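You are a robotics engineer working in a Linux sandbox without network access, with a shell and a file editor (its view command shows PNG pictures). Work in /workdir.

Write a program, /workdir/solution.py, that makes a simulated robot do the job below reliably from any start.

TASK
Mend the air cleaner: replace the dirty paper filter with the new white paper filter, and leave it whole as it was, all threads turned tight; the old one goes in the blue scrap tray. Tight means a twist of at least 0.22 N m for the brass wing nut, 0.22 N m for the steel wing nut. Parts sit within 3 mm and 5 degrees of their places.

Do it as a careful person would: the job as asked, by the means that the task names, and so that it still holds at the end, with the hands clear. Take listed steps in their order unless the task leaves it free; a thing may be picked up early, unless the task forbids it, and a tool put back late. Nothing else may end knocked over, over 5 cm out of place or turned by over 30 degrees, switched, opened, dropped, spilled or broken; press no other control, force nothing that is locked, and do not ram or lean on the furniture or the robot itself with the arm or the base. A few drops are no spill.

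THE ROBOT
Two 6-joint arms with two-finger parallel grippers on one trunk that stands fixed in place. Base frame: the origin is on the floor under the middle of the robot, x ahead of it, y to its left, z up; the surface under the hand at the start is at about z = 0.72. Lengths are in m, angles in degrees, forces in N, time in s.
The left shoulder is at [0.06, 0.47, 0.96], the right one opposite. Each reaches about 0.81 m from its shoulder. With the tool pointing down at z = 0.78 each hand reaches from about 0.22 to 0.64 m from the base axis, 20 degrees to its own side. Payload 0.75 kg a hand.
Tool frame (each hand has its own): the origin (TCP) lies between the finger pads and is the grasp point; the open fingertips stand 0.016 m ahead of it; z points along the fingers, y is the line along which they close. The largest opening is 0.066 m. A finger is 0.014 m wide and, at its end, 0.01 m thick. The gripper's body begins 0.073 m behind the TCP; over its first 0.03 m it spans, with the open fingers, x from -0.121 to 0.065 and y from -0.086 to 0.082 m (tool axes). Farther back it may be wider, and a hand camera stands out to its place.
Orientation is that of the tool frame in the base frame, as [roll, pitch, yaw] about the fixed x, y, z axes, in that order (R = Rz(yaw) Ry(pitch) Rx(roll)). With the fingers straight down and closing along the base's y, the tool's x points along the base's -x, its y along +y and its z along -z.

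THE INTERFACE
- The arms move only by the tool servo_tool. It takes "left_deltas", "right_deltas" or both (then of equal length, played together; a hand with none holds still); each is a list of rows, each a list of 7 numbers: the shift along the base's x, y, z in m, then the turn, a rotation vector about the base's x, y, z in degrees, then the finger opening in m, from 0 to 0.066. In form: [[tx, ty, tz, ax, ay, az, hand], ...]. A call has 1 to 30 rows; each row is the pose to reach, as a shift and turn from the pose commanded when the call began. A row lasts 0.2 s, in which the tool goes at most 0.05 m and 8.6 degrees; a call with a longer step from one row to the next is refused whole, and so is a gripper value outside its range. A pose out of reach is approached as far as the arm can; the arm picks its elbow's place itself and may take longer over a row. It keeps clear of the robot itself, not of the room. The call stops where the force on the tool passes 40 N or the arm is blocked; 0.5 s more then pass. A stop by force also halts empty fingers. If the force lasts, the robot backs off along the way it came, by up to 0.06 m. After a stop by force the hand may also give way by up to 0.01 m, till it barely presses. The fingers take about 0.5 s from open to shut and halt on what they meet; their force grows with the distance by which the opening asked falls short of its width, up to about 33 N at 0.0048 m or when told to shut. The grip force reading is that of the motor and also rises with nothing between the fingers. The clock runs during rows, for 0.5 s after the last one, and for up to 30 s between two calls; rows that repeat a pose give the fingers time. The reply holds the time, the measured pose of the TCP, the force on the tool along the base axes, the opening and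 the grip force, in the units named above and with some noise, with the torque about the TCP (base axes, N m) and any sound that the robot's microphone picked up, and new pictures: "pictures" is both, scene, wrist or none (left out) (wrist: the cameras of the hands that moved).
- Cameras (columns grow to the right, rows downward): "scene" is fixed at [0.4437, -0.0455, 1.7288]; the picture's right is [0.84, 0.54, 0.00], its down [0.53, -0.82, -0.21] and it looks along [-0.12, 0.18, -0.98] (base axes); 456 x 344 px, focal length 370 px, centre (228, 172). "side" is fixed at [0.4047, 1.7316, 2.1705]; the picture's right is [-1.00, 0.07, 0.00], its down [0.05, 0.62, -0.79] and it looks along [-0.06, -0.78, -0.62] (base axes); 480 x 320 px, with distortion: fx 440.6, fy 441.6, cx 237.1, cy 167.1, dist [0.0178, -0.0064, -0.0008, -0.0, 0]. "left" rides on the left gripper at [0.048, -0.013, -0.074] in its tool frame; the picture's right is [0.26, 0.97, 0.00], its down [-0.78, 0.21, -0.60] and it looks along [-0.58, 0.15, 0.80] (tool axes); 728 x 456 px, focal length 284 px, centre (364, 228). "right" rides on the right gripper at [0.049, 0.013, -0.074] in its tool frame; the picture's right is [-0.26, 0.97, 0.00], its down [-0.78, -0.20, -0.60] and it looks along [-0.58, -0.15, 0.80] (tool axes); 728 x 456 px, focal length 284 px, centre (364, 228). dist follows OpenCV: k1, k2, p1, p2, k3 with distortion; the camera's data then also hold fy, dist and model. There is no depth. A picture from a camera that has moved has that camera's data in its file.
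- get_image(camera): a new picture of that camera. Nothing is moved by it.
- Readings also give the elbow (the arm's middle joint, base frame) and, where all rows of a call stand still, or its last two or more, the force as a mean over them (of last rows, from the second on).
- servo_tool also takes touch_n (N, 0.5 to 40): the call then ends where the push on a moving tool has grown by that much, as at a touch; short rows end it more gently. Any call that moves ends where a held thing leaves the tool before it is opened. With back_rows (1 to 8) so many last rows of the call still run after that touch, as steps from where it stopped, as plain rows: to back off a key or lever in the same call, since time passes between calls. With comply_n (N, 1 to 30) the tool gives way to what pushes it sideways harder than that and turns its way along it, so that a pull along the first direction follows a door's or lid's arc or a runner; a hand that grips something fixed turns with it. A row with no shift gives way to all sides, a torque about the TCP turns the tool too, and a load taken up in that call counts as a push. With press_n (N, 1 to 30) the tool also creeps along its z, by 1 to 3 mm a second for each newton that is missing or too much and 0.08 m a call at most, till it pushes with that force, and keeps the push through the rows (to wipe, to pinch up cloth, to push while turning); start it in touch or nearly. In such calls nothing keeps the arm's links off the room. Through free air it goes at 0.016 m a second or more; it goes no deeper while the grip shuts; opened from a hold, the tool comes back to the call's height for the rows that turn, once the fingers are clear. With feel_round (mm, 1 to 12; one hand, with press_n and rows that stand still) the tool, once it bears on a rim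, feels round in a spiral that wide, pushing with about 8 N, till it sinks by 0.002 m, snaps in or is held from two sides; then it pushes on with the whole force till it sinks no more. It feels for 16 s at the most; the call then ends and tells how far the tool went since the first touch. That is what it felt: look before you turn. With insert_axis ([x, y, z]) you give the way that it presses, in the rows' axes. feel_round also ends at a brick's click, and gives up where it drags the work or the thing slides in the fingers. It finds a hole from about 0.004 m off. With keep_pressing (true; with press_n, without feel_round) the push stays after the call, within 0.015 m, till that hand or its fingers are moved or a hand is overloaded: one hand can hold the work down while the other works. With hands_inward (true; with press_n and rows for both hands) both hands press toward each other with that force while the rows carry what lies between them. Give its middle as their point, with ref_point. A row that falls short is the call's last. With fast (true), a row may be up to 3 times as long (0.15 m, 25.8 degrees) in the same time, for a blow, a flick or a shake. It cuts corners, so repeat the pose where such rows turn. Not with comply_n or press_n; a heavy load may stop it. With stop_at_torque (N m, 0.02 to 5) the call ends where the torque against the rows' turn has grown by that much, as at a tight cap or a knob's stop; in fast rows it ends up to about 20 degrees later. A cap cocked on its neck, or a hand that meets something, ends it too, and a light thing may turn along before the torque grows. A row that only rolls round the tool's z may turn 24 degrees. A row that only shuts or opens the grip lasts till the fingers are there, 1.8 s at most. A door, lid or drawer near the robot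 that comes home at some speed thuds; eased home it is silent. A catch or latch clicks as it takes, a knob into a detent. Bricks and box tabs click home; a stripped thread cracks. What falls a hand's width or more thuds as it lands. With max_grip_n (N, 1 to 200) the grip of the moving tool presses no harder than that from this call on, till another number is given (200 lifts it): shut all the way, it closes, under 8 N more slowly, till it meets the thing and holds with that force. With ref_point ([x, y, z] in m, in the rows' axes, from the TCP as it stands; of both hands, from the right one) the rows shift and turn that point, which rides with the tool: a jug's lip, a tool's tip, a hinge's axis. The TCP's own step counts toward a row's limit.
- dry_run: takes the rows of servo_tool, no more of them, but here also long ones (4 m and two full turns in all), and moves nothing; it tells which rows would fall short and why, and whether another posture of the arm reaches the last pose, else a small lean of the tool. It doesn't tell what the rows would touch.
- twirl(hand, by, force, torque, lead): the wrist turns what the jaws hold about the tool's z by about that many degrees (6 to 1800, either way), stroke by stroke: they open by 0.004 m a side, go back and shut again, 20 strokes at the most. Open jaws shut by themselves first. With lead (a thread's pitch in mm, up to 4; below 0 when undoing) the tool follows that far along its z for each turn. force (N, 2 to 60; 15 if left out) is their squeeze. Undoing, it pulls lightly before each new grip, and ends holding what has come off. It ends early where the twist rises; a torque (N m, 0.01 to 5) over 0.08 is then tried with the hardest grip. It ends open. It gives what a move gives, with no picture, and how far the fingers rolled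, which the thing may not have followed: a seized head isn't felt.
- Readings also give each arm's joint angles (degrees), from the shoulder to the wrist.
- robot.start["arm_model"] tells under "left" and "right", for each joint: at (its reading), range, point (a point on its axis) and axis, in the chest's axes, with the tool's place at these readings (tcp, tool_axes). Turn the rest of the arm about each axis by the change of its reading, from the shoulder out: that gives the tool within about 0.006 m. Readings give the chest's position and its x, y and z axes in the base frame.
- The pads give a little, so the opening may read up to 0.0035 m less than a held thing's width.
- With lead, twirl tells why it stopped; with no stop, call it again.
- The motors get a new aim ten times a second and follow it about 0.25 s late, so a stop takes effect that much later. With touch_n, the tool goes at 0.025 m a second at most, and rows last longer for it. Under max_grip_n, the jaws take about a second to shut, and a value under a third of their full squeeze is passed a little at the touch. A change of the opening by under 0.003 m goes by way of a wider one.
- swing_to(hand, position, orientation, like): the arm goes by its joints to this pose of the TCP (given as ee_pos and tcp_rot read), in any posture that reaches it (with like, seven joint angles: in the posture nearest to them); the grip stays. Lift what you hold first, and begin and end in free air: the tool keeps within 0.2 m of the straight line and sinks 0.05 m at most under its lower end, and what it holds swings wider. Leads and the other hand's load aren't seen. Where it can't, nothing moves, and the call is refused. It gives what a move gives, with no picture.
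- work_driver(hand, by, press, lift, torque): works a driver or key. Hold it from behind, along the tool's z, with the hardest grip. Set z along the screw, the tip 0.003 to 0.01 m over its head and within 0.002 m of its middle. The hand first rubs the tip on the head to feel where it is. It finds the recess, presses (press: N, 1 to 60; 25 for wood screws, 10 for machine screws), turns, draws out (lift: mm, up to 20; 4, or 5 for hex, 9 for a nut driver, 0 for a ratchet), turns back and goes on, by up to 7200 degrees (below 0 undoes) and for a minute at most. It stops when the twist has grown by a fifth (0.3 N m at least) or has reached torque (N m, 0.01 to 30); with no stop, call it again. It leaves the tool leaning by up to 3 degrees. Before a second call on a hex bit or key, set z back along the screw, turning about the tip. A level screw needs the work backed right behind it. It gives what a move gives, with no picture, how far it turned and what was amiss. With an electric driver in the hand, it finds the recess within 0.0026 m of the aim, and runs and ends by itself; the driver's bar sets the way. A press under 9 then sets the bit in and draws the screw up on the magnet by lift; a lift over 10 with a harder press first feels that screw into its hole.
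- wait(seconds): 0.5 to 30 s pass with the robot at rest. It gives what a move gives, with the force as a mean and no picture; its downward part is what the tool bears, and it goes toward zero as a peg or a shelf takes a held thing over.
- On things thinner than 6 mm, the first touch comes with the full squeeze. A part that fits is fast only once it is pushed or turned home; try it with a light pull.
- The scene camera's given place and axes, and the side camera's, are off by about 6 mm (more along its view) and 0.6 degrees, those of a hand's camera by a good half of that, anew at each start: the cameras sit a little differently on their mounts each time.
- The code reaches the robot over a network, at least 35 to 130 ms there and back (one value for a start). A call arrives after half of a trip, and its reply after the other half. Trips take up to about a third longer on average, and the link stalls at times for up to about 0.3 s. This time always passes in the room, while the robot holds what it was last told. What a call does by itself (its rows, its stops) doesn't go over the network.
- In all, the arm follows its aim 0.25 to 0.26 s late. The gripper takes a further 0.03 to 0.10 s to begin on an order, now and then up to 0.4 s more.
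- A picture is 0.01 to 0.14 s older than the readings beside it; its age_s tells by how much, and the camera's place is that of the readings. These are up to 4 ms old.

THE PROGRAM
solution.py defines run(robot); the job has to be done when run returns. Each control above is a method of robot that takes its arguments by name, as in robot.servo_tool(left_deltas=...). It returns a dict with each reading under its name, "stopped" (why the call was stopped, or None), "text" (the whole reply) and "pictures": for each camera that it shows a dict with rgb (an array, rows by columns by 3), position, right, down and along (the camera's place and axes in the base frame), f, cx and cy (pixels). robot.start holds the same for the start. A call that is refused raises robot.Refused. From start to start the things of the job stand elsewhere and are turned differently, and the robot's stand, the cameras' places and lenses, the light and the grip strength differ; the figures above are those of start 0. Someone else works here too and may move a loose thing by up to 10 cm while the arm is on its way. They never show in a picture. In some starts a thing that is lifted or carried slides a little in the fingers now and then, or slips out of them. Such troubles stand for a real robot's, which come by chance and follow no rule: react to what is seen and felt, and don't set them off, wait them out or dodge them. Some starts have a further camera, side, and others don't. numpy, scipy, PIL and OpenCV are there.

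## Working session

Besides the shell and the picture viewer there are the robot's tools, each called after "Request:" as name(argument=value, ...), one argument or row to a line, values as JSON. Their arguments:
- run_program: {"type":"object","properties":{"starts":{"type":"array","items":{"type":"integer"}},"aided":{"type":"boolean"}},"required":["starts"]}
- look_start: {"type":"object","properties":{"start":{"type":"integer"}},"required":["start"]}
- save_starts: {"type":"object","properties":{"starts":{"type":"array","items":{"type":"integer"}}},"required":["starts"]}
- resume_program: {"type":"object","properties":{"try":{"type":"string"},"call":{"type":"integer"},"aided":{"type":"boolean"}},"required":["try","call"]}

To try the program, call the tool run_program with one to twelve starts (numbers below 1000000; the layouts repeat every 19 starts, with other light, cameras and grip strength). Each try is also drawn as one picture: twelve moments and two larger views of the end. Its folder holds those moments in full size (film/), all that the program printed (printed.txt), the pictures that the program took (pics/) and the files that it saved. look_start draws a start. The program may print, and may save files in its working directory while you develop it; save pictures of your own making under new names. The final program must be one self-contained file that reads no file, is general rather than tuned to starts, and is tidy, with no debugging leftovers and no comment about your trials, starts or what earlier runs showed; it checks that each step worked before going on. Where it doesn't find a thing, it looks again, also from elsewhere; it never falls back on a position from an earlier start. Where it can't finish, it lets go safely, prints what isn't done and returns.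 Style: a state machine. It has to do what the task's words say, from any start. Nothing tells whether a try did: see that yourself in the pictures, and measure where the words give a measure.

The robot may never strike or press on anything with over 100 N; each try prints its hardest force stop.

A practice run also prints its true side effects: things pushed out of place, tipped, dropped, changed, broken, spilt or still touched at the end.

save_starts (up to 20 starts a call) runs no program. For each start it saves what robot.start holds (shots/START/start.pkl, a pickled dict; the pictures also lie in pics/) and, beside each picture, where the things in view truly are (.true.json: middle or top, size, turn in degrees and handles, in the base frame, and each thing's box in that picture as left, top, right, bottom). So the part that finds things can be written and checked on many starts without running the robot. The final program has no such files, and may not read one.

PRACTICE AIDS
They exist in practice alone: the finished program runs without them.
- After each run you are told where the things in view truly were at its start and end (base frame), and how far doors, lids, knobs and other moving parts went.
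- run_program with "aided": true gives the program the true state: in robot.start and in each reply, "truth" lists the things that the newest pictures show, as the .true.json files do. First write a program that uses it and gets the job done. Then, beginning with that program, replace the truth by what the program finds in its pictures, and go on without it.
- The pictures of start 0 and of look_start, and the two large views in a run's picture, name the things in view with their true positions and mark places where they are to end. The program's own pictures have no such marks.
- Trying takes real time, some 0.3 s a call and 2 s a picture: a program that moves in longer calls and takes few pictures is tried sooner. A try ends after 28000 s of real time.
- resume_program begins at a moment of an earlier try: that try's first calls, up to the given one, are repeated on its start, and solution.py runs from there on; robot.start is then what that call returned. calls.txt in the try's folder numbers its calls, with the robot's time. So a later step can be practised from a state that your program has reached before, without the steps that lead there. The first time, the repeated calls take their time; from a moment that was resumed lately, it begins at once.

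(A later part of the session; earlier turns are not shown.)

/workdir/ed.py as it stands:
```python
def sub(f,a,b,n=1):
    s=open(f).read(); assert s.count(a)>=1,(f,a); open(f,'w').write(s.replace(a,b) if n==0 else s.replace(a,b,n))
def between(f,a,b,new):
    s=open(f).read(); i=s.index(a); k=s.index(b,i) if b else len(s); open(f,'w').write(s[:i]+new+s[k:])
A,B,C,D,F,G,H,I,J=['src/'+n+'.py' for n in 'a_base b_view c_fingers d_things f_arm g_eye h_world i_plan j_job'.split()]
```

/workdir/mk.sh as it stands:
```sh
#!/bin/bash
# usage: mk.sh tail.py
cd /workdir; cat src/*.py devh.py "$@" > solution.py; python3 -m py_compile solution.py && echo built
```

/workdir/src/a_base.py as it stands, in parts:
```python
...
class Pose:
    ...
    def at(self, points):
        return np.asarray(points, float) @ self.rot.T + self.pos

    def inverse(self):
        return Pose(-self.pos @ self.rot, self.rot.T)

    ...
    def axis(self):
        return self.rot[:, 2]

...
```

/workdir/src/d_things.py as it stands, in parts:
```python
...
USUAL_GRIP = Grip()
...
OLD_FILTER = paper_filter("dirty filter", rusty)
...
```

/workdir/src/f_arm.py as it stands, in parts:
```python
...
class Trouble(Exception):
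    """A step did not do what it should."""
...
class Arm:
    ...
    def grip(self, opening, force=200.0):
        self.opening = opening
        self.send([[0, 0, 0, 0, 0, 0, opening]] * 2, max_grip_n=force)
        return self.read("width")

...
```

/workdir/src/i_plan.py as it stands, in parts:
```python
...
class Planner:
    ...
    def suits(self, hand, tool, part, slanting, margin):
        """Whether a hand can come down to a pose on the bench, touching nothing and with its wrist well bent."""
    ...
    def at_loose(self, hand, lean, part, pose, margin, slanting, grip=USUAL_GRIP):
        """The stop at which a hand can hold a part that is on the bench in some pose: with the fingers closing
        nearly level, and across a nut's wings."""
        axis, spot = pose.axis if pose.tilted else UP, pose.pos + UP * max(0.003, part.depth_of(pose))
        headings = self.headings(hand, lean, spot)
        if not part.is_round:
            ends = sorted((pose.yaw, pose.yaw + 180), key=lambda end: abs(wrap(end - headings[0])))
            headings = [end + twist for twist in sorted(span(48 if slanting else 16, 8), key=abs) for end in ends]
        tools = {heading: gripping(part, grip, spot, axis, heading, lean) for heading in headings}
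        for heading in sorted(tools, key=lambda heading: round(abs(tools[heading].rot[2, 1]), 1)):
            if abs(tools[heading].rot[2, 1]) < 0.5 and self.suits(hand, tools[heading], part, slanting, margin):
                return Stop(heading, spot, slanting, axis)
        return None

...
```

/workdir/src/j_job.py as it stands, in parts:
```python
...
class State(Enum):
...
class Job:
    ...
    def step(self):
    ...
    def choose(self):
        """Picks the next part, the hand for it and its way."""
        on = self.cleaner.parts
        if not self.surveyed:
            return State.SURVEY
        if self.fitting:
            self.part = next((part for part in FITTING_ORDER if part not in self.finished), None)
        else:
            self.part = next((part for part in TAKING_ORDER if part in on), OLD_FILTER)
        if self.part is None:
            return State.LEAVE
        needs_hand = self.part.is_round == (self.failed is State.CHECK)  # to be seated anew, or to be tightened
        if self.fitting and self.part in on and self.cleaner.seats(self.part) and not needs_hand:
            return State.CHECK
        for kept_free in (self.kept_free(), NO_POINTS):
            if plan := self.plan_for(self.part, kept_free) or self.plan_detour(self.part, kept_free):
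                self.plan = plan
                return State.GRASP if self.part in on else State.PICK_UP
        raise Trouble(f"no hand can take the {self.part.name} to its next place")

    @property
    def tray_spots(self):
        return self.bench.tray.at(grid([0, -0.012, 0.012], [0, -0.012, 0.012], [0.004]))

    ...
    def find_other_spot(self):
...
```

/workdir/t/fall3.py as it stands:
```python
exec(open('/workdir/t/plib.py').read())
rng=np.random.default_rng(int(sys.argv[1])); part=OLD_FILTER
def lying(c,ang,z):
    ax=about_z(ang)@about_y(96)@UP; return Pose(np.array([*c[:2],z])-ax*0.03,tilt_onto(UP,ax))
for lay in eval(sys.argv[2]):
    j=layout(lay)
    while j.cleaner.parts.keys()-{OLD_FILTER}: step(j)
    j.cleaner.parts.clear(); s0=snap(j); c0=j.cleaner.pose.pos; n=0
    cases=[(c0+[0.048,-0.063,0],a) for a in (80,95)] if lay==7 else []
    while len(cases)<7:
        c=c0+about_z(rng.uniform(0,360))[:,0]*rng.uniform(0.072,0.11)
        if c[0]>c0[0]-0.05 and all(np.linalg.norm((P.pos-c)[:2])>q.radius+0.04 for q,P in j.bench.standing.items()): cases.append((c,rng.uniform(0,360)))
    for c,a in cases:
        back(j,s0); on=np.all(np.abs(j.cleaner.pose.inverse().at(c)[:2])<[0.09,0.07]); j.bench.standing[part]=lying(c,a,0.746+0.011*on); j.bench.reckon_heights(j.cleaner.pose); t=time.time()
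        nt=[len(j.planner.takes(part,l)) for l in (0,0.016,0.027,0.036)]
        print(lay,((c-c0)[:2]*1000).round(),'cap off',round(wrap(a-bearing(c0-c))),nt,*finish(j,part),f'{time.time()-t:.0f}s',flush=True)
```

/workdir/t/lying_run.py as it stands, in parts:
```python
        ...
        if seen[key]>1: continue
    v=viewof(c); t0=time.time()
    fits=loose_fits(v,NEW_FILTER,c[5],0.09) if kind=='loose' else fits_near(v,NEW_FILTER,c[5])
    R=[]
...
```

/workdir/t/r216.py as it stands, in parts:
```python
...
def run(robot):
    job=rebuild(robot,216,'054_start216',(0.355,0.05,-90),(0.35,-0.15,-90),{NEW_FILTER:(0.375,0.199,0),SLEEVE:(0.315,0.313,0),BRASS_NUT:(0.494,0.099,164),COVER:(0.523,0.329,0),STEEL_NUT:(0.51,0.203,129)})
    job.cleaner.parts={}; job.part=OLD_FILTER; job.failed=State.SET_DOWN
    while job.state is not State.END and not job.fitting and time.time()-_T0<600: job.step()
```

```bash
cd /workdir && sed -n 330,600p src/j_job.py; cat src/g_eye.py; cat t/plib.py
```

```text
    def turn_to(self, roll, pace, torque):
        """Turns the held nut till the last joint is at an angle. Returns whether a stop on torque ended that."""
        change = roll - self.hand.command[ROLL]
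        shares = np.linspace(0, 1, int(abs(change) / pace) + 2)[1:]
        return self.hand.spin([(change * share, 0, 0) for share in shares], stop_at_torque=torque)

    def undo_to(self, roll, torques):
        """Turns the held nut loose till the last joint is at an angle. Where it binds, it is turned back a little
        and tried again, slowly and with the next of some torques."""
        for torque in torques:
            if not self.turn_to(roll, 22 if torque < 0.3 else 8, torque):
                return
            self.hand.relax()
            self.turn_to(self.hand.command[ROLL] + 25, 8, 0.3)
        raise Trouble(f"the {self.part.name} jams")

    def unscrew(self):
        """Turns a nut off its thread. It is off after enough turns, or as soon as it rises with the hand."""
        hand, nut = self.hand, self.part
        rises = np.arange(min(self.height - nut.seat, nut.travel), nut.travel + 1.6 * nut.pitch, nut.pitch / 2)
        for rise in rises:
            if rise > rises[0]:
                self.regrip(180, rise)
            taken, may_be_tight = hand.pose.pos[2], rise < rises[0] + 0.7 * nut.pitch and rise < nut.travel / 2
            self.undo_to(0 if rise == rises[-1] else -90, (0.8, 0.8) if may_be_tight else (0.25, 0.3, 0.3, 0.5, 0.8))
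            if (lifted := hand.pose.pos[2] - taken) > 0.0028:
                break
        hand.hold = hand.pose.inverse() @ self.cleaner.pose @ Pose(UP * (nut.seat + nut.travel + lifted))
        hand.hold.pos[:2] = 0
        return State.LIFT_OFF

    def tighten(self):
        """Runs the held nut down its thread and turns it tight."""
        hand, nut = self.hand, self.part
        rise, friction = min(self.height - nut.seat, nut.travel), []
        for _ in range(int(2 * nut.travel / nut.pitch) + 8):
            stopped = self.turn_to(90, 9, 0.1)
            idle = float(np.clip(np.median(friction or [0.1]), 0.03, 0.2))
            if (stopped or hand.twist > idle + 0.12) and self.creep(idle):
                break
            friction.append(hand.twist)
            if hand.command[ROLL] > 70:
                rise -= nut.pitch / 2
                self.regrip(-180, rise)
        else:
            raise Trouble(f"the {nut.name} does not come tight")
        hand.grip(nut.opening)
        self.let_go()
        return State.CHECK

    def creep(self, idle):
        """Turns on in small steps till the twist is high enough. Returns False if the nut still runs freely."""
        hand, free = self.hand, 0
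        while free < 3 and hand.command[ROLL] < 165:
            self.correct_grip()
            missing = idle + TIGHT_TWIST - hand.twist
            if missing < 0:
                return True
            free = free + 1 if hand.twist < idle + 0.05 else 0
            hand.spin([(min(0.8 + 7 * missing, 3.5), 0, 0)] * 2)
        return False

    # ------------------------------------------------------------ along the stud

    def on_axis(self, height, offset=(0, 0)):
        """The point for the held part's origin at a height on the cleaner. The sleeve follows the filter till it is
        on its seat."""
        filter_on = self.part is SLEEVE and (self.cleaner.parts.get(OLD_FILTER) or self.cleaner.parts.get(NEW_FILTER))
        middle = filter_on.pos[:2] if filter_on and height > SLEEVE.seat else np.zeros(2)
        return self.cleaner.pose.at([*(middle + offset), height])

    @property
    def height(self):
        """How high the held part's origin is on the cleaner."""
        return self.hand.held.pos[2] - self.cleaner.pose.pos[2]

    def slide_to(self, height, step=0.007):
        return self.hand.slide(self.hand.carrying(self.on_axis(height), self.hand.pose.rot), step)

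    def pass_gate(self, gate):
        """Takes the held part up or down through a gate, feeling round it if need be. Returns whether it passed."""
        hand, way = self.hand, np.sign(gate.beyond)
        round_about = 1.3 * gate.play * circle(1.0, 0, 6)[0][[0, 2, 4, 1, 3, 5], :2]
        for offset in np.vstack([np.zeros((3, 2)), round_about]):
            hand.move(hand.carrying(self.on_axis(gate.height - way * 0.0045, offset), hand.pose.rot), step=0.005)
            self.cleaner.inspect(hand, 0.006)
            point = hand.hold.at(UP * gate.mouth)
            hand.trim(point, self.on_axis(gate.height + gate.mouth, offset), min(0.0005, 0.35 * gate.play))
            hand.dip(point, gate.height + gate.beyond - self.height)
            if way * (self.height - gate.height - gate.through) > 0:
                return True
        return False

    def lift_off(self):
        """Lifts the held part off the stud."""
        hand, part = self.hand, self.part
        if self.plan.take.slanting:
            hand.move(hand.carrying(self.on_axis(self.height + 0.012), hand.pose.rot), step=0.002, learn=False)
        self.cleaner.inspect(hand, 0.006)
        caught = part is SLEEVE and self.height < SLEEVE_EXIT.height + 0.002 and not self.pass_gate(SLEEVE_EXIT)
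        if caught or not self.slide_to(STUD_TOP + 0.012):
            raise Trouble(f"the {part.name} does not come off")
        return self.carry_on()

    def look_past(self, rot):
        """Looks at the cleaner past the held part, from where the fingers hide the least of it. For the cover this
        only shows whether the cleaner has been moved, as it was measured better beforehand."""
        hand, known, sag = self.hand, self.cleaner.pose, self.hand.sag
        aside = unit(rot[:, 1] * [1, 1, 0]) * 0.11
        aside *= np.sign(aside @ (hand.chain.shoulder - known.pos))
        tools = [hand.chain.eased(hand.carrying(self.on_axis(STUD_TOP + 0.025) + about_z(yaw) @ aside, rot))
                 for yaw in span(60, 30)]
        hand.go(max(tools, key=lambda tool: hand.would_see(tool, self.cleaner.thing.shape, known)))
        self.inspect(hand)
        if self.part is COVER and np.linalg.norm(self.cleaner.pose.pos - known.pos) < 0.02:
            self.cleaner.pose, hand.sag = known, sag

    def put_on(self):
        """Takes the held part down the stud to its seat, or a nut to the start of its thread."""
        hand, part, plan = self.hand, self.part, self.plan
        rot = grasp_pose(np.zeros(3), plan.leave.heading, plan.lean).rot
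        if part.is_round:
            self.look_past(rot)
        hand.go(hand.chain.eased(hand.carrying(self.on_axis(STUD_TOP + 0.025), rot), 0.595))
        if part.is_round:
            self.cleaner.inspect(hand, 0.008)
        else:
            self.inspect(hand)
        hand.move(hand.carrying(self.on_axis(STUD_TOP + 0.01), rot), step=0.01)
        rest = part.seat + part.travel
        for gate in part.gates:
            for height in (0.155, 0.125, gate.height + 0.008):
                if gate.height + 0.007 < height < min(self.height - 0.003, STUD_TOP):
                    if not self.slide_to(height):
                        raise Trouble(f"the {part.name} meets something on the cleaner")
                    self.cleaner.inspect(hand, 0.008)
            if not self.pass_gate(gate) and self.height > rest + 0.006:
                raise Trouble(f"the {part.name} does not pass along the stud")
        if part is not SLEEVE and (self.height < rest + 0.012 or self.slide_to(rest + 0.01)):
            self.slide_to(rest - 0.007, 0.004)
        if self.height > rest + (0.0045 if part.pitch else 0.006):
            raise Trouble(f"the {part.name} does not go down to its seat")
        if part.pitch:
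            hand.relax()
            return State.TIGHTEN
        if part is SLEEVE:
            hand.relax()
            hand.trim(hand.hold.pos, self.cleaner.pose.at(UP * self.height), 0.0007)
        self.let_go()
        return State.CHECK

    def check(self):
        """Sees that the part just fitted sits where it belongs. A round part's height shows best from the side."""
        hand, foot = next(hand for hand in self.hands if not hand.resting), self.cleaner.pose.pos
        if self.part.is_round:
            heading = hand.chain.azimuth(foot) + (0, 30, -30)[self.troubles[self.part] % 3]
            hand.go(hand.chain.eased(grasp_pose(foot + about_z(heading) @ [-0.09, 0, 0.22], heading, 0)))
        if not (self.cleaner.bears(hand, self.part) and self.cleaner.seats(self.part)):
            raise Trouble(f"the {self.part.name} is not on its seat")
        self.finished.add(self.part)
        return State.CHOOSE

    # ------------------------------------------------------------ on the bench

    def set_down(self):
        """Puts the held part on its spot, the dirty filter in the tray."""
        hand, part, spot, axis = self.hand, self.part, self.plan.leave.spot, self.plan.leave.axis
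        scrap = part is OLD_FILTER and np.linalg.norm(spot - self.bench.tray.pos) < 0.025
        rot = gripping(part, self.plan.grip, spot, axis, self.plan.leave.heading, self.plan.lean).rot
        hand.go(hand.carrying(spot + UP * 0.055, rot, axis))
        view = hand.look()
        hand.see_hold(view)
        if scrap:
            tray = find_tray(view.behind(part.shape, hand.held), self.bench.tray, 0.03)
            if tray is None:
                raise Trouble("the tray is not where it was")
            spot = spot + (tray.pos - self.bench.tray.pos) * [1, 1, 0]
        hand.move(hand.carrying(spot + UP * 0.04, rot, axis))
        if not hand.slide(hand.carrying(spot + UP * 0.012, rot, axis), 0.01):
            raise Trouble(f"something is in the way of the {part.name}")
        if hand.slide(hand.carrying(spot - UP * 0.02, rot, axis), 0.003):
            raise Trouble(f"nothing bears the {part.name}")
        self.bench.standing[part] = Pose(self.let_go().pos, tilt_onto(UP, axis))
        if abs(self.plan.lean) > STEEP:
            return State.SURVEY
        pose = self.see_on_bench()
        if scrap:
            if hand.look().behind(part.shape, pose).share(pose.at(circle(0.036, 0.002)[0]), NO_SHIFT, blue)[0] < 0.7:
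                raise Trouble(f"the {part.name} is not in the tray")
            self.finished.add(part)
        return State.CHOOSE

    # ------------------------------------------------------------ trouble and the end

    def recover(self):
        """Gets the hand out of trouble. A part that it still holds is tried again or put down; else all is looked
        at anew."""
        hand = self.plan and self.hand
        if hand and hand.has_part:
            on_stud = np.linalg.norm((hand.held.pos - self.cleaner.pose.pos)[:2]) < 0.015 and self.height < STUD_TOP
            if self.failed is State.PUT_ON and (not on_stud or self.slide_to(STUD_TOP + 0.012)):
                again = self.troubles[self.part] % 2 and self.part is not COVER
                return State.PUT_ON if again else self.find_other_spot()
            if not on_stud:
                return self.find_other_spot()
            if self.part.is_round:
                self.slide_to(self.part.seat - 0.007)
        if hand and not hand.resting:
            if not hand.has_part:
                hand.grip(self.part.opening)
            self.let_go()
        return State.SURVEY

    def find_other_spot(self):
        if self.plan.leave.spot is not None:
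            self.bench.shun(self.plan.leave.spot)
        for kept_free in (self.kept_free(), NO_POINTS):
            spots = self.bench.spots(self.part, self.cleaner.pose, kept_free)
            if leave := self.planner.at_bench(self.hand, self.plan.lean, self.part, spots):
                self.plan.leave = leave
                return State.SET_DOWN
        raise Trouble(f"there is no room for the {self.part.name}")

    def leave(self):
        """Puts down whatever is still held, takes the hands away and tells what isn't done."""
        for hand in self.hands:
            with suppress(Exception):
                if hand.has_part and hand.slide(hand.pose.shifted(UP * (BENCH_Z - 0.02 - hand.held.pos[2])), 0.008):
                    continue
                hand.part = None
                hand.grip(WIDE)
                hand.rest()
        missing = [part.name for part in (OLD_FILTER, *FITTING_ORDER) if part not in self.finished]
        print("not done: " + ", ".join(missing) if missing else "the air cleaner is mended")
        return State.END


def run(robot):
    job = Job(robot)
    while job.state is not State.END:
        job.step()


PAD = np.array([0, 0, 0.008])  # where the finger pads bear, in the tool's frame


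def grasp_pose(point, heading, lean, spin=0.0, axis=UP):
    """The tool with its pads at a point of a part whose axis is given. For an upright part the camera looks toward
    the heading, and a positive lean brings the camera over the point."""
    rot = tilt_onto(UP, axis) @ about_z(heading) @ about_y(lean) @ about_z(spin) @ FINGERS_DOWN
    return Pose(point - rot @ PAD, rot)


@cache
def hand_outline(opening, snug=False):
    """Points on the outside of a hand, in the tool's frame. Its body is a cross; unless the outline is to be snug,
    the corners are filled in."""
    fingers = [(x * side, (opening / 2 + out) * flank, z)
               for x, out, z in ((0.007, 0, 0.016), (0.007, 0.01, 0.016), (0.011, 0, -0.002), (0.015, 0.02, -0.02),
                                 (0.025, 0.004, -0.03), (0.025, 0.037, -0.032), (0.025, 0.06, -0.05))
               for side in (-1, 1) for flank in (-1, 1)]
    body = grid([-0.121, *np.linspace(-0.1, 0.04, 8), 0.065], np.linspace(-0.086, 0.086, 9), [-0.068])
    if snug:
        body = body[np.abs(body[:, :2]).min(1) < 0.045]
    return np.vstack([fingers, body, *(circle(0.055, z, 12)[0] for z in (-0.11, -0.16, -0.21))])


class Hand(Arm):
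    """An arm with its camera, whose place on the hand is measured from where the fingers show,
    and with the part that it holds."""

    def __init__(self, link, side):
        super().__init__(link, side)
        self.outward = 1 if side == "left" else -1
        self.mount = self.pose.inverse() @ View(link.robot.start["pictures"][side]).camera
        self.calibrated = self.levelled = self.resting = False
        self.part = self.hold = None
        self.usual_grip = True

    def look(self):
        view = View(self.link.call("get_image", camera=self.side)["pictures"][self.side])
        view.camera = self.pose @ self.mount
        if not self.calibrated and self.part is None:
            fingers = find_fingers(view, self.pose, self.read("width"))
            if fingers is not None:
                self.mount, self.calibrated = fingers.inverse() @ view.camera, True
                view.camera = self.pose @ self.mount
        view.blind = finger_mask(view, self.pose, self.read("width"))
        return view

    def would_see(self, tool, shape, pose):
        """How many points of a shape's edges would show past the fingers and the held part, with the tool at a pose."""
        view = View(self.link.robot.start["pictures"][self.side]).behind(self.part.shape, tool @ self.hold)
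        view.camera = tool @ self.mount
        view.blind = finger_mask(view, tool, self.read("width"))
        return view.clear(view.project(trace(view, shape, pose)[0]), 15).sum()

    @property
    def held(self):
        return self.pose @ self.hold

    def grips(self, part):
        """Whether the opening suits a part. In an unusual grip it may be held where it is widest."""
        widest = part.width if self.usual_grip else 2 * part.radius
        return part.width - 0.004 < self.read("width") < widest + 0.005

    @property
    def has_part(self):
        """Whether the fingers still hold their part; a nut that has slid down is held by its wings."""
        part = self.part
        return part is not None and (self.grips(part) or not part.is_round and 0.0018 < self.read("width") < 0.0042)

    def carrying(self, point, rot, axis=UP):
        """The tool's pose, turned nearly as given, in which the held part's axis goes out from a point."""
        rot = tilt_onto(rot @ self.hold.axis, axis) @ rot
        return Pose(point - rot @ self.hold.pos, rot)

    def play(self, commands, hold=1):
        super().play(commands, hold)
        if self.part and self.opening == 0 and not self.has_part:
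            raise Trouble(f"the {self.part.name} has slipped out of the fingers")

    def hold_fits(self, view):
        """Fits of the held part: first as it was held, then as it may have slid and swung between the pads.
        A swing has to fit clearly better to count."""
        part, pivot = self.part, UP * self.part.pad
        for across, swing in [(0.004, 0)] + [(0.012, swing) for swing in (0, -5, 5, -11, 11, -19, 19)]:
            guess = self.held.turned(turn(self.pose.rot[:, 1] * np.radians(swing)), self.pose.at(PAD))
            if not part.is_round:
                near = sight_shifts(view, guess.at(pivot), across / 2, across / 2, 0.002)
                guess = best_yaw(view, part.shape, guess, near)
            for pose, support in locate(view, part.shape, guess, pivot, across, 3 if part.is_round else 1.5):
                yield pose, support - 0.1 * bool(swing)

    def see_hold(self, view):
        """Measures how the part lies in the fingers."""
        pose, support = best_of(self.hold_fits(view), 0.84)
        if not self.has_part or support < 0.45:
            raise Trouble(f"the {self.part.name} is not in the fingers as it should be")
        self.hold = self.pose.inverse() @ pose

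    def raised(self, pose, height):
        return self.chain.eased(pose.shifted(UP * max(height - pose.pos[2], 0)))

    def go(self, goal):
        """Goes to a pose by way of a height at which the hand and its load clear everything. Between two postures
        that differ much it hangs the hand straight down, which keeps the wrist from flipping."""
        droop = max(-(hand_outline(WIDE) @ pose.rot[2]).min() for pose in (self.pose, goal))
        height = BENCH_Z + STUD_TOP + 0.025 + max(np.linalg.norm(self.hold.pos) if self.part else 0.03, droop)
        self.resting = False
        if self.adrift:
            self.move(self.raised(self.pose, height), learn=False)
            self.swing(self.chain.forward(self.command))
        swing = angle_between(self.pose.axis, goal.axis)
        if np.linalg.norm((goal.pos - self.pose.pos)[:2]) < 0.025 and swing < 45:
            return self.move(goal)
        way = [self.pose] if self.pose.pos[2] < height - 0.005 else []
        if swing > 60:
            way.append(grasp_pose((self.pose.pos + goal.pos) / 2, self.chain.azimuth(goal.pos), 0))
        if goal.pos[2] < height - 0.005:
            way.append(goal)
        return self.move(*(self.raised(pose, height) for pose in way), goal)

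    def rest(self):
        if not self.resting:
            if self.pose.pos[2] < 1.0:
                self.move(self.raised(self.pose, 1.02))
            self.swing(Pose([0.28, 0.55 * self.outward, 1.05], FINGERS_DOWN))
            self.resting = True
exec(open('/workdir/off.py').read())
import time,re
def step(j):
    s=j.choose(); p,part=j.plan,j.part
    if s is State.LEAVE: return None
    j.cleaner.parts.pop(part,None); j.bench.standing.pop(part,None)
    if p.leave.spot is None: j.cleaner.parts[part]=Pose(UP*part.seat); j.finished.add(part); w='C'
    else:
        j.bench.standing[part]=Pose(p.leave.spot,tilt_onto(UP,p.leave.axis)@about_z(p.leave.heading)); w=f'{p.leave.spot[0]:.2f},{p.leave.spot[1]:.2f}'+'_'*int(p.leave.axis[2]<0.9)
        if part is OLD_FILTER and np.linalg.norm(p.leave.spot-j.bench.tray.pos)<0.025: j.finished.add(part); w='T'
    return f"{part.name[:2]}:{p.hand.side[0]}{p.lean}{'S'*p.take.slanting}h{wrap(p.take.heading):.0f}>{w}"+(f"h{wrap(p.leave.heading):.0f}" if len(w)>1 else '')
def snap(j): return dict(j.cleaner.parts),dict(j.bench.standing),set(j.finished),Counter(j.detours),j.part
def back(j,s): j.cleaner.parts,j.bench.standing,j.finished,j.detours,j.part=dict(s[0]),dict(s[1]),set(s[2]),Counter(s[3]),s[4]
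def layout(lay):
    for d in sorted(sum((glob.glob(f'/workdir/runs/{r}*') for r in ('049','047','043','040','039')),[]),reverse=True):
        run=os.path.basename(d)
        if int(run.split('start')[1])%19!=lay: continue
        f=sorted(glob.glob(d+'/ck_*CHOOSE.pkl'),key=lambda s:int(s.split('ck_')[1].split('_')[0]))[0]
        j=load(run,f.split('ck_')[1][:-4]); j.bench.reckon_heights(j.cleaner.pose); j.surveyed=True; j.failed=State.SURVEY; j.detours=Counter(); j.planner.failures=Counter()
        j.bench.room = cv2.distanceTransform(np.pad(j.bench.bare, 1).astype(np.uint8), cv2.DIST_L2, 5)[1:-1, 1:-1] * 0.005
        if len(j.cleaner.parts)==5: return j
def free(j,part,p):
    i,k=np.round((p[:2]-[Bench.XS[0],Bench.YS[0]])/0.005).astype(int)
    return not (i<0 or i>=len(Bench.XS) or j.bench.room[i,k]<part.radius+0.01 or any(np.linalg.norm(P.pos[:2]-p[:2])<q.radius+part.radius+0.015 for q,P in j.bench.standing.items() if q is not part))
def finish(j,part,most=4):
    out=[]
    for n in range(most):
        try: out.append(step(j))
        except Trouble: return 'X',out
        if part in j.finished: return str(n),out
    return 'L',out
_lay0=layout
def layout(lay):
    j=_lay0(lay); j.bench.remoteness=np.min([j.bench.distance_to(h.chain.shoulder) for h in j.hands],axis=0); return j
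```

```bash
cd /workdir && sed -n 60,175p src/d_things.py; sed -n 125,235p src/h_world.py
```

```text
    def painted(self, view, pose, shifts, count=None):
        """For each shift of the pose, whether the (first so many) colours are right, and by how much."""
        shares = np.array([view.share(pose.at(circle(radius, z, 16)[0]), shifts, colour) - least
                           for radius, z, colour, least in self.paints[:count]])
        return shares.min(0) >= 0, shares.mean(0)


@dataclass
class Gate:
    """A height of a part over the bench at which an opening in it has to be aimed with care."""
    height: float
    mouth: float  # how high that opening is on the part
    play: float  # how far off the middle it may be
    beyond: float = -0.008  # how far the part is sent on from there
    through: float = -0.003  # how far it has to get


@dataclass
class Grip:
    """How the fingers' place on a part differs from the usual one."""
    lower: float = 0.0
    spin: float = 0.0  # a quarter turn takes the part from end to end
    shallower: float = 0.0


USUAL_GRIP = Grip()


@dataclass(eq=False)
class Part(Thing):
    """A loose part of the cleaner."""
    seat: float = 0.0  # the height over the bench at which it belongs
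    gates: tuple = ()  # on its way down
    rims: tuple = ()  # (radius, height) of a circle at each end that has its colour
    pad: float = 0.0  # the height on the part at which the finger pads take it
    other_grips: tuple = ()  # for when it has fallen over and its top can't be got at
    width: float = 0.0
    opening: float = 0.066
    squeeze: float = 200.0
    pitch: float = 0.0
    travel: float = 0.0  # the length of thread between resting on the stud and tight

    def depth_of(self, pose):
        """How far the part would reach into the bench in a pose."""
        return BENCH_Z - pose.at(np.vstack([self.shape.edges(UP)[0], circle(self.radius, 0)[0]]))[:, 2].min()


def oblong(x, y):
    return np.array([[1, 1], [-1, 1], [-1, -1], [1, -1]]) * [x, y]


def wing_nut(radius, height, bore):
    wing = Slab([(0.0074, 0.0026), (0.0148, 0.0052), (0.0187, 0.0121), (0.0167, 0.0174), (0.0094, 0.0168),
                 (0.0055, 0.009)], -0.0018, 0.0018)
    upright = turn([np.pi / 2, 0, 0])
    return Shape(("boss", Tube(radius, 0, height, bore)), ("wings", wing, Pose(rot=upright)),
                 ("wings", wing, Pose(rot=about_z(180) @ upright)))


def paper_filter(name, colour):
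    shape = Shape(("sole", Tube(0.029, 0, 0.004, shows="top foot")),
                  ("pleats", Tube(0.0213, 0.004, 0.058, shows="sides")),
                  ("cap", Tube(0.0227, 0.058, 0.06, 0.0046, "top bore")))
    return Part(name, shape, 0.029, 0.06, ["cap"], [(0.014, 0.06, colour, 0.6)],
                seat=0.066, gates=(Gate(0.124, 0.057, 0.0024), Gate(0.08, 0.057, 0.0008, -0.0055, -0.0022)),
                rims=((0.029, 0.002), (0.019, 0.06)), pad=0.054, width=0.0445, squeeze=16,
                other_grips=(Grip(0.016), Grip(0.024, 90, 0.008), Grip(0.024, 90, 0.018), Grip(0.027), Grip(0.04)))


BASE = Thing(
    "air cleaner", Shape(("plate", Slab(oblong(0.08, 0.06), 0, PLATE_TOP)),
                         ("flange", Tube(0.0451, 0.062, 0.07, 0.0411, "top bore")),
                         ("floor", Tube(0.0445, 0.062, 0.066, shows="")),
                         ("spigot", Tube(0.011, 0.066, 0.074, shows="top foot")),
                         ("stud", Tube(0.0039, 0.074, 0.137, shows="sides")),
                         ("stud", Tube(0.0029, 0.137, 0.1798, shows="sides")),
                         ("tip", Tube(0.0019, 0.1798, STUD_TOP, shows="top"))),
    0.046, STUD_TOP, ["flange", "tip"], [(0.043, 0.07, grey, 0.5), (0.115, 0, wooden, 0.3)], is_round=False)
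TRAY = Thing(
    "scrap tray", Shape(("walls", Slab(oblong(0.064, 0.054), 0, 0.03))),
    0.075, 0.03, [], [(0.045, 0.02, blue, 0.75), (0.095, 0, wooden, 0.4)], is_round=False)
COVER = Part(
    "cover", Shape(("skirt", Tube(0.0398, 0, 0.08, shows="sides")),
                   ("skirt", Dome((0.0398, 0), (0.0397, 0.08), (0.0365, 0.0873))),
                   ("lid", Tube(0.0365, 0.08, 0.0873, shows="top")),
                   ("knob", Tube(0.0199, 0.0896, 0.1014, shows="top foot sides")),
                   ("hole", Tube(0.01, 0.1, 0.102, 0.0038, "bore"))),
    0.04, 0.102, ["lid", "knob"], [(0.029, 0.088, dark, 0.7)],
    seat=0.066, gates=(Gate(0.096, 0.085, 0.0018), Gate(0.07, 0, 0.0013, -0.006, -0.001)),
    rims=((0.0398, 0.005), (0.0199, 0.1)), pad=0.1, width=0.0394)
SLEEVE = Part(
    "foam sleeve", Shape(("foam", Tube(0.0289, 0, 0.044, 0.0236, "top foot sides bore depth"))),
    0.029, 0.044, ["foam"], [(0.0263, 0.044, yellow, 0.6)],
    seat=0.07, gates=(Gate(0.126, 0, 0.0009), Gate(0.07, 0, 0.0015, -0.002, 0.003)),
    rims=((0.0289, 0.003), (0.0289, 0.0439)), pad=0.036, width=0.057, squeeze=14,
    other_grips=(Grip(0.014), Grip(0.028)))
SLEEVE_EXIT = Gate(0.08, SLEEVE.height, 0.0009, 0.008, 0.003)  # where its top meets the filter's cap on the way up
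STEEL_NUT = Part(
    "steel wing nut", wing_nut(0.0071, 0.0086, 0.0033), 0.019, 0.018, ["boss"],
    [(0.0052, 0.0086, grey, 0.4), (0.026, 0, wooden, 0.2)], is_round=False,
    seat=0.168, gates=(Gate(STUD_TOP, 0, 0.0013),), pad=0.0115, width=0.013, opening=0.046,
    pitch=0.001, travel=0.007)
BRASS_NUT = Part(
    "brass wing nut", wing_nut(0.0079, 0.0092, 0.0043), 0.019, 0.018, ["boss"],
    [(0.0061, 0.0092, yellow, 0.4), (0.026, 0, wooden, 0.2)], is_round=False,
    seat=0.126, gates=(Gate(STUD_TOP, 0, 0.0022),), pad=0.0115, width=0.0147, opening=0.046,
    pitch=0.00125, travel=0.0078)
OLD_FILTER = paper_filter("dirty filter", rusty)
NEW_FILTER = paper_filter("new filter", orange)


def best_yaw(view, shape, pose, shifts, parts=None, step=10):
    """The pose, shifted and turned about its own axis, in which a shape lies best on the picture's edges."""
    tries = []
    for yaw in np.arange(-90, 90, step):
        turned = pose @ Pose(rot=about_z(yaw))
                                                    span(0.022, 0.002), heights[::6])) or
                self.see_part(view, base, part, heights)):
            del self.parts[part]
        return part in self.parts


class Bench:
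    """A map of the bench: where it is bare, how high the rest may be, and which parts stand on it."""

    CELL = 0.005
    XS, YS = np.arange(0.1, 0.85, CELL), np.arange(-0.8, 0.8, CELL)

    def __init__(self, shoulders):
        self.cells = grid(self.XS, self.YS, [BENCH_Z]).reshape(len(self.XS), len(self.YS), 3)
        self.remoteness = np.min([self.distance_to(shoulder) for shoulder in shoulders], axis=0)
        self.bare = np.zeros(self.cells.shape[:2], bool)
        self.blue = self.heights = self.room = self.tray = None
        self.bulky = True
        self.standing = {}

    def draw(self, views, cleaner):
        """Makes the map from pictures."""
        bare, glare, other, self.blue = np.zeros((4, *self.cells.shape[:2]), bool)
        beside = np.abs(self.distance_to(cleaner.pos) - 0.14) < 0.03
        for view in views:
            pixels = view.project(self.cells)
            r, g, b = np.moveaxis(view.sample(pixels), -1, 0)
            seen = view.clear(pixels) & (unit(view.camera.pos - self.cells)[..., 2] > 0.55)
            wood = seen & wooden(r, g, b)
            if (known := wood & (beside | bare)).any():
                wood &= g > 0.75 * np.percentile(g[known], 60)
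                bare |= wood & ~glaring(r, g, b)
                glare |= wood
                other |= seen & ~wood
            self.blue |= seen & blue(r, g, b)
        patches = cv2.connectedComponents(cv2.medianBlur((bare | glare & ~other).astype(np.uint8), 3))[1]
        self.bare = patches == np.argmax(np.bincount(patches.ravel(), minlength=2)[1:]) + 1
        self.reckon_heights(cleaner)
        self.room = cv2.distanceTransform(np.pad(self.bare, 1).astype(np.uint8), cv2.DIST_L2, 5)[1:-1, 1:-1] * self.CELL

    @property
    def top(self):
        """The cells from the bench's front edge on."""
        return np.cumsum(self.bare, axis=0) > 0

    def reckon_heights(self, cleaner):
        taken = self.top & ~self.bare & (self.distance_to(cleaner.pos) > 0.11)
        for part, pose in self.standing.items():
            taken &= self.distance_to(pose.at(part.middle)) > part.radius + 0.03 + 0.4 * part.height * pose.tilted
        clutter = self.bulky & taken & ~self.blue & (self.distance_to(cleaner.pos) > 0.16)
        self.bulky = cv2.morphologyEx(clutter.astype(np.uint8), cv2.MORPH_OPEN, np.ones((17, 17), np.uint8)) > 0
        plate = np.all(np.abs(cleaner.inverse().at(self.cells)[..., :2]) < [0.075, 0.055], axis=2)
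        heights = np.select([self.bulky, self.blue, taken, plate], [0.25, 0.034, 0.055, PLATE_TOP - 0.005], -0.005)
        self.heights = cv2.dilate(heights.astype(np.float32), cv2.getStructuringElement(cv2.MORPH_ELLIPSE, (5, 5)))

    def changes(self, before, after, cleaner):
        """The places, away from the cleaner and the known parts, at which two pictures of a fixed camera differ,
        the nearest to the cleaner first."""
        pixels = after.project(self.cells)
        change = np.log((after.sample(pixels) + 20) / (after.sample(pixels, before.soft) + 20))
        differs = (np.abs(change - np.median(change, axis=(0, 1))).max(2) > 0.15) & after.clear(pixels)
        differs &= self.top & np.roll(self.top, 3, axis=0) & (self.distance_to(cleaner) > 0.075)
        for part, pose in self.standing.items():
            differs &= self.distance_to(pose.at(part.middle)) > part.radius + 0.3 * part.height + 0.01
        count, patches = cv2.connectedComponents(differs.astype(np.uint8))
        places = [self.cells[patches == patch].mean(0) for patch in range(1, count) if (patches == patch).sum() > 3]
        return sorted(places, key=lambda place: np.linalg.norm(place - cleaner))

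    def sweep(self, cleaner):
        """Places all over the bare bench, the nearest to the cleaner first."""
        places = self.cells[6::26, ::26][self.bare[6::26, ::26]]
        return sorted(places, key=lambda place: np.linalg.norm(place - cleaner))[:16]

    def shun(self, spot):
        self.room = np.minimum(self.room, self.distance_to(spot) - 0.02)

    def distance_to(self, point):
        return np.linalg.norm(self.cells[..., :2] - point[:2], axis=-1)

    def admits(self, hand, tool, part, posts=(), margin=0.02):
        """Whether a hand, open for a part, is clear of the robot's deck, the things on the bench, the dirty filter's
        place in the tray and some further posts (middle, radius, low, high), even if it is tilted by a few degrees
        more than it reads."""
        points = tool.at(hand_outline(part.opening, margin < 0.02))
        wrist = hand.chain.wrist(tool) + hand.chain.shoulder
        if np.any((points[:, 0] < 0.165) & (points[:, 2] < 0.915)) or (wrist[0] < 0.275 and wrist[2] < 0.98):
            return False
        heights = points[:, 2] - BENCH_Z - 0.06 * np.linalg.norm((points - tool.pos)[:, :2], axis=1)
        rows, cols = np.round((points[:, :2] - [self.XS[0], self.YS[0]]) / self.CELL).astype(int).T
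        if np.any(heights < self.heights[rows.clip(0, len(self.XS) - 1), cols.clip(0, len(self.YS) - 1)]):
            return False
        others = [(pose.at(other.middle), other.radius + 0.025 * pose.tilted, 0, other.height)
                  for other, pose in ({OLD_FILTER: self.tray} | self.standing).items() if other is not part]
        return not any(np.any((np.linalg.norm(points[:, :2] - middle[:2], axis=1) < radius + margin) &
                              (heights > low - 0.015) & (heights < high + 0.008))
                       for middle, radius, low, high in [*others, *posts])

    def spots(self, part, cleaner, kept_free, handy=0.5):
        """Bare places for a part, best first: near the cleaner, at a handy distance from a shoulder, with room round
        them, and out of the way of the points that are kept free."""
        room = self.room.copy()
        for other, pose in self.standing.items():
            if other is not part:
                room = np.minimum(room, self.distance_to(pose.at(other.middle)) - other.radius - 0.02)
        for point in kept_free[kept_free[:, 2] < BENCH_Z + part.height + 0.018]:
            room = np.minimum(room, self.distance_to(point))
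        spare = (room - part.radius)[::3, ::3]
        far = self.distance_to(cleaner.pos) + 2 * np.maximum(self.remoteness - handy, 0)
        cost = far[::3, ::3] - 4 * np.minimum(spare, 0.05)
        good = spare > 0.014
        return self.cells[::3, ::3][good][np.argsort(cost[good])]
```

```bash
cd /workdir && cat > /tmp/e.py <<'EOF'
from ed import *
sub(I,"""        for heading in sorted(tools, key=lambda heading: round(abs(tools[heading].rot[2, 1]), 1)):
            if abs(tools[heading].rot[2, 1]) < 0.5 and self.suits(hand, tools[heading], part, slanting, margin):
""","""        slopes = {heading: (round(abs(tool.rot[2, 1]), 1), grip.spin * tool.axis[2]) for heading, tool in tools.items()}
        for heading in sorted(slopes, key=slopes.get):
            if abs(tools[heading].rot[2, 1]) < 0.5 and self.suits(hand, tools[heading], part, slanting, margin):
""")
sub(J,'''    def find_other_spot(self):
''','''    def find_other_spot(self):
        """Sends the held part to a new spot, or back to where it lay if it can't be stood up in this grip."""
        if self.plan.grip != USUAL_GRIP:
            self.plan.leave = self.plan.take
            return State.SET_DOWN
''')
sub(J,'''                return State.GRASP if self.part in on else State.PICK_UP
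        raise Trouble(f"no hand can take the {self.part.name} to its next place")
''','''                return State.GRASP if self.part in on else State.PICK_UP
        if self.part is OLD_FILTER and self.bench.in_tray(self.part):
            self.finished.add(self.part)
            return State.CHOOSE
        raise Trouble(f"no hand can take the {self.part.name} to its next place")
''')
sub(H,'''    def shun(self, spot):
''','''    def in_tray(self, part):
        pose = self.standing.get(part)
        return bool(pose) and np.all(np.abs(self.tray.inverse().at(pose.at(part.middle))) < [0.045, 0.035, 0.045])

    def shun(self, spot):
''')
sub('t/fall3.py',"for l in (0,0.016,0.027,0.036)","for l in (USUAL_GRIP,*part.other_grips)")
sub('t/r216.py',"    while job.state is not State.END and not job.fitting and time.time()-_T0<600: job.step()","    t0=time.time()\n    while job.state is not State.END and not job.fitting and time.time()-t0<600: job.step()")
EOF
PYTHONPATH=. python3 /tmp/e.py && awk 'length>120{print FILENAME": "FNR}' src/*.py; cat off.py | head -30; ./mk.sh t/dev.py t/r216.py; nproc; (timeout 500 python3 t/fall3.py 1 "(7,0)" > tmp/f3a.txt 2>&1 &) ; (timeout 500 python3 t/fall3.py 2 "(3,11)" > tmp/f3b.txt 2>&1 &); sleep 5; cat tmp/f3a.txt
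```

```text
# offline environment: src + harness
import glob,sys
exec(''.join(open(f).read() for f in sorted(glob.glob('/workdir/src/*.py'))))
exec(open('/workdir/devh.py').read())
class FakeRobot:
    Refused=RuntimeError
    def __init__(s,i): s.start=pickle.load(open(f'/workdir/shots/{i%19}/start.pkl','rb'))
def load(run,name):
    import re
    i=int(re.search(r'start(\d+)',run).group(1))
    n,obj=_U(open(glob.glob(f'/workdir/runs/{run}/ck_{name}.pkl')[0],'rb')).load(); obj.link.robot=FakeRobot(i)
    if hasattr(obj,'tray'): obj.bench.tray=obj.tray
    return obj
def bench_pic(job,sc=2,marks=()):
    b=job.bench; im=np.zeros((*b.bare.shape,3),np.uint8)
    im[b.heights>0.03]=(200,100,0); im[b.heights>0.05]=(90,90,90); im[b.heights>0.2]=(0,0,200); im[b.bare]=(120,200,230); im[b.bare&(b.heights>0)]=(80,150,170)
    im=cv2.resize(im,None,fx=sc,fy=sc,interpolation=cv2.INTER_NEAREST)
    def px(p): return (int((p[1]-b.YS[0])/b.CELL*sc+sc/2),int((p[0]-b.XS[0])/b.CELL*sc+sc/2))
    cv2.circle(im,px(job.cleaner.pose.pos),int(0.045/b.CELL*sc),(255,255,255),1)
    cv2.polylines(im,[np.array([px(p) for p in b.tray.at(np.c_[oblong(.064,.054),np.zeros(4)])])],True,(0,255,0),1)
    for p,P in b.standing.items(): cv2.circle(im,px(P.pos),int(p.radius/b.CELL*sc),(0,128,255),1)
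    for p,r,c in marks: cv2.circle(im,px(p),max(1,int(r/b.CELL*sc)),c,-1 if r<0.004 else 1)
    return im[::-1,::-1].copy()
built
2
```

Request:
resume_program(
  try="054_start216",
  call=303,
  aided=true,
)

```text
start 216: the program ran to its end; ended at 881 s after 194 calls; force stops 0; side effects: ac dirty was dropped, not set down; picture: runs/057_start216/film.png
truly, at the start (base frame, m): white paper filter middle [0.375, 0.199, 0.75], turned 95.0 degrees; air cleaner cover middle [0.355, 0.05, 0.837], turned -90.0 degrees; steel wing nut middle [0.355, 0.05, 0.897], turned -90.0 degrees; scrap top [0.35, -0.15, 0.724], turned -90.0 degrees; blue scrap tray middle [0.35, -0.15, 0.735], turned -90.0 degrees; air cleaner base middle [0.355, 0.05, 0.81], turned -90.0 degrees; torch middle [0.595, -0.28, 0.742], turned -90.0 degrees
truly, at the end (base frame, m): white paper filter middle [0.375, 0.199, 0.75], turned 95.0 degrees; yellow foam sleeve middle [0.315, 0.311, 0.742], turned -84.0 degrees; brass wing nut middle [0.494, 0.099, 0.729], turned 164.0 degrees; air cleaner cover middle [0.519, 0.328, 0.771], turned -51.0 degrees; steel wing nut middle [0.51, 0.203, 0.729], turned 129.0 degrees; dirty paper filter middle [0.353, -0.145, 0.754], turned 17.0 degrees; scrap top [0.349, -0.15, 0.724], turned -90.0 degrees; blue scrap tray middle [0.349, -0.15, 0.735], turned -90.0 degrees; air cleaner base middle [0.356, 0.049, 0.81], turned -90.0 degrees; torch middle [0.595, -0.28, 0.742], turned -90.0 degrees; microfibre cloth middle [0.39, -0.471, 0.723]; steel parts dish middle [0.75, -0.27, 0.741], turned -90.0 degrees
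```

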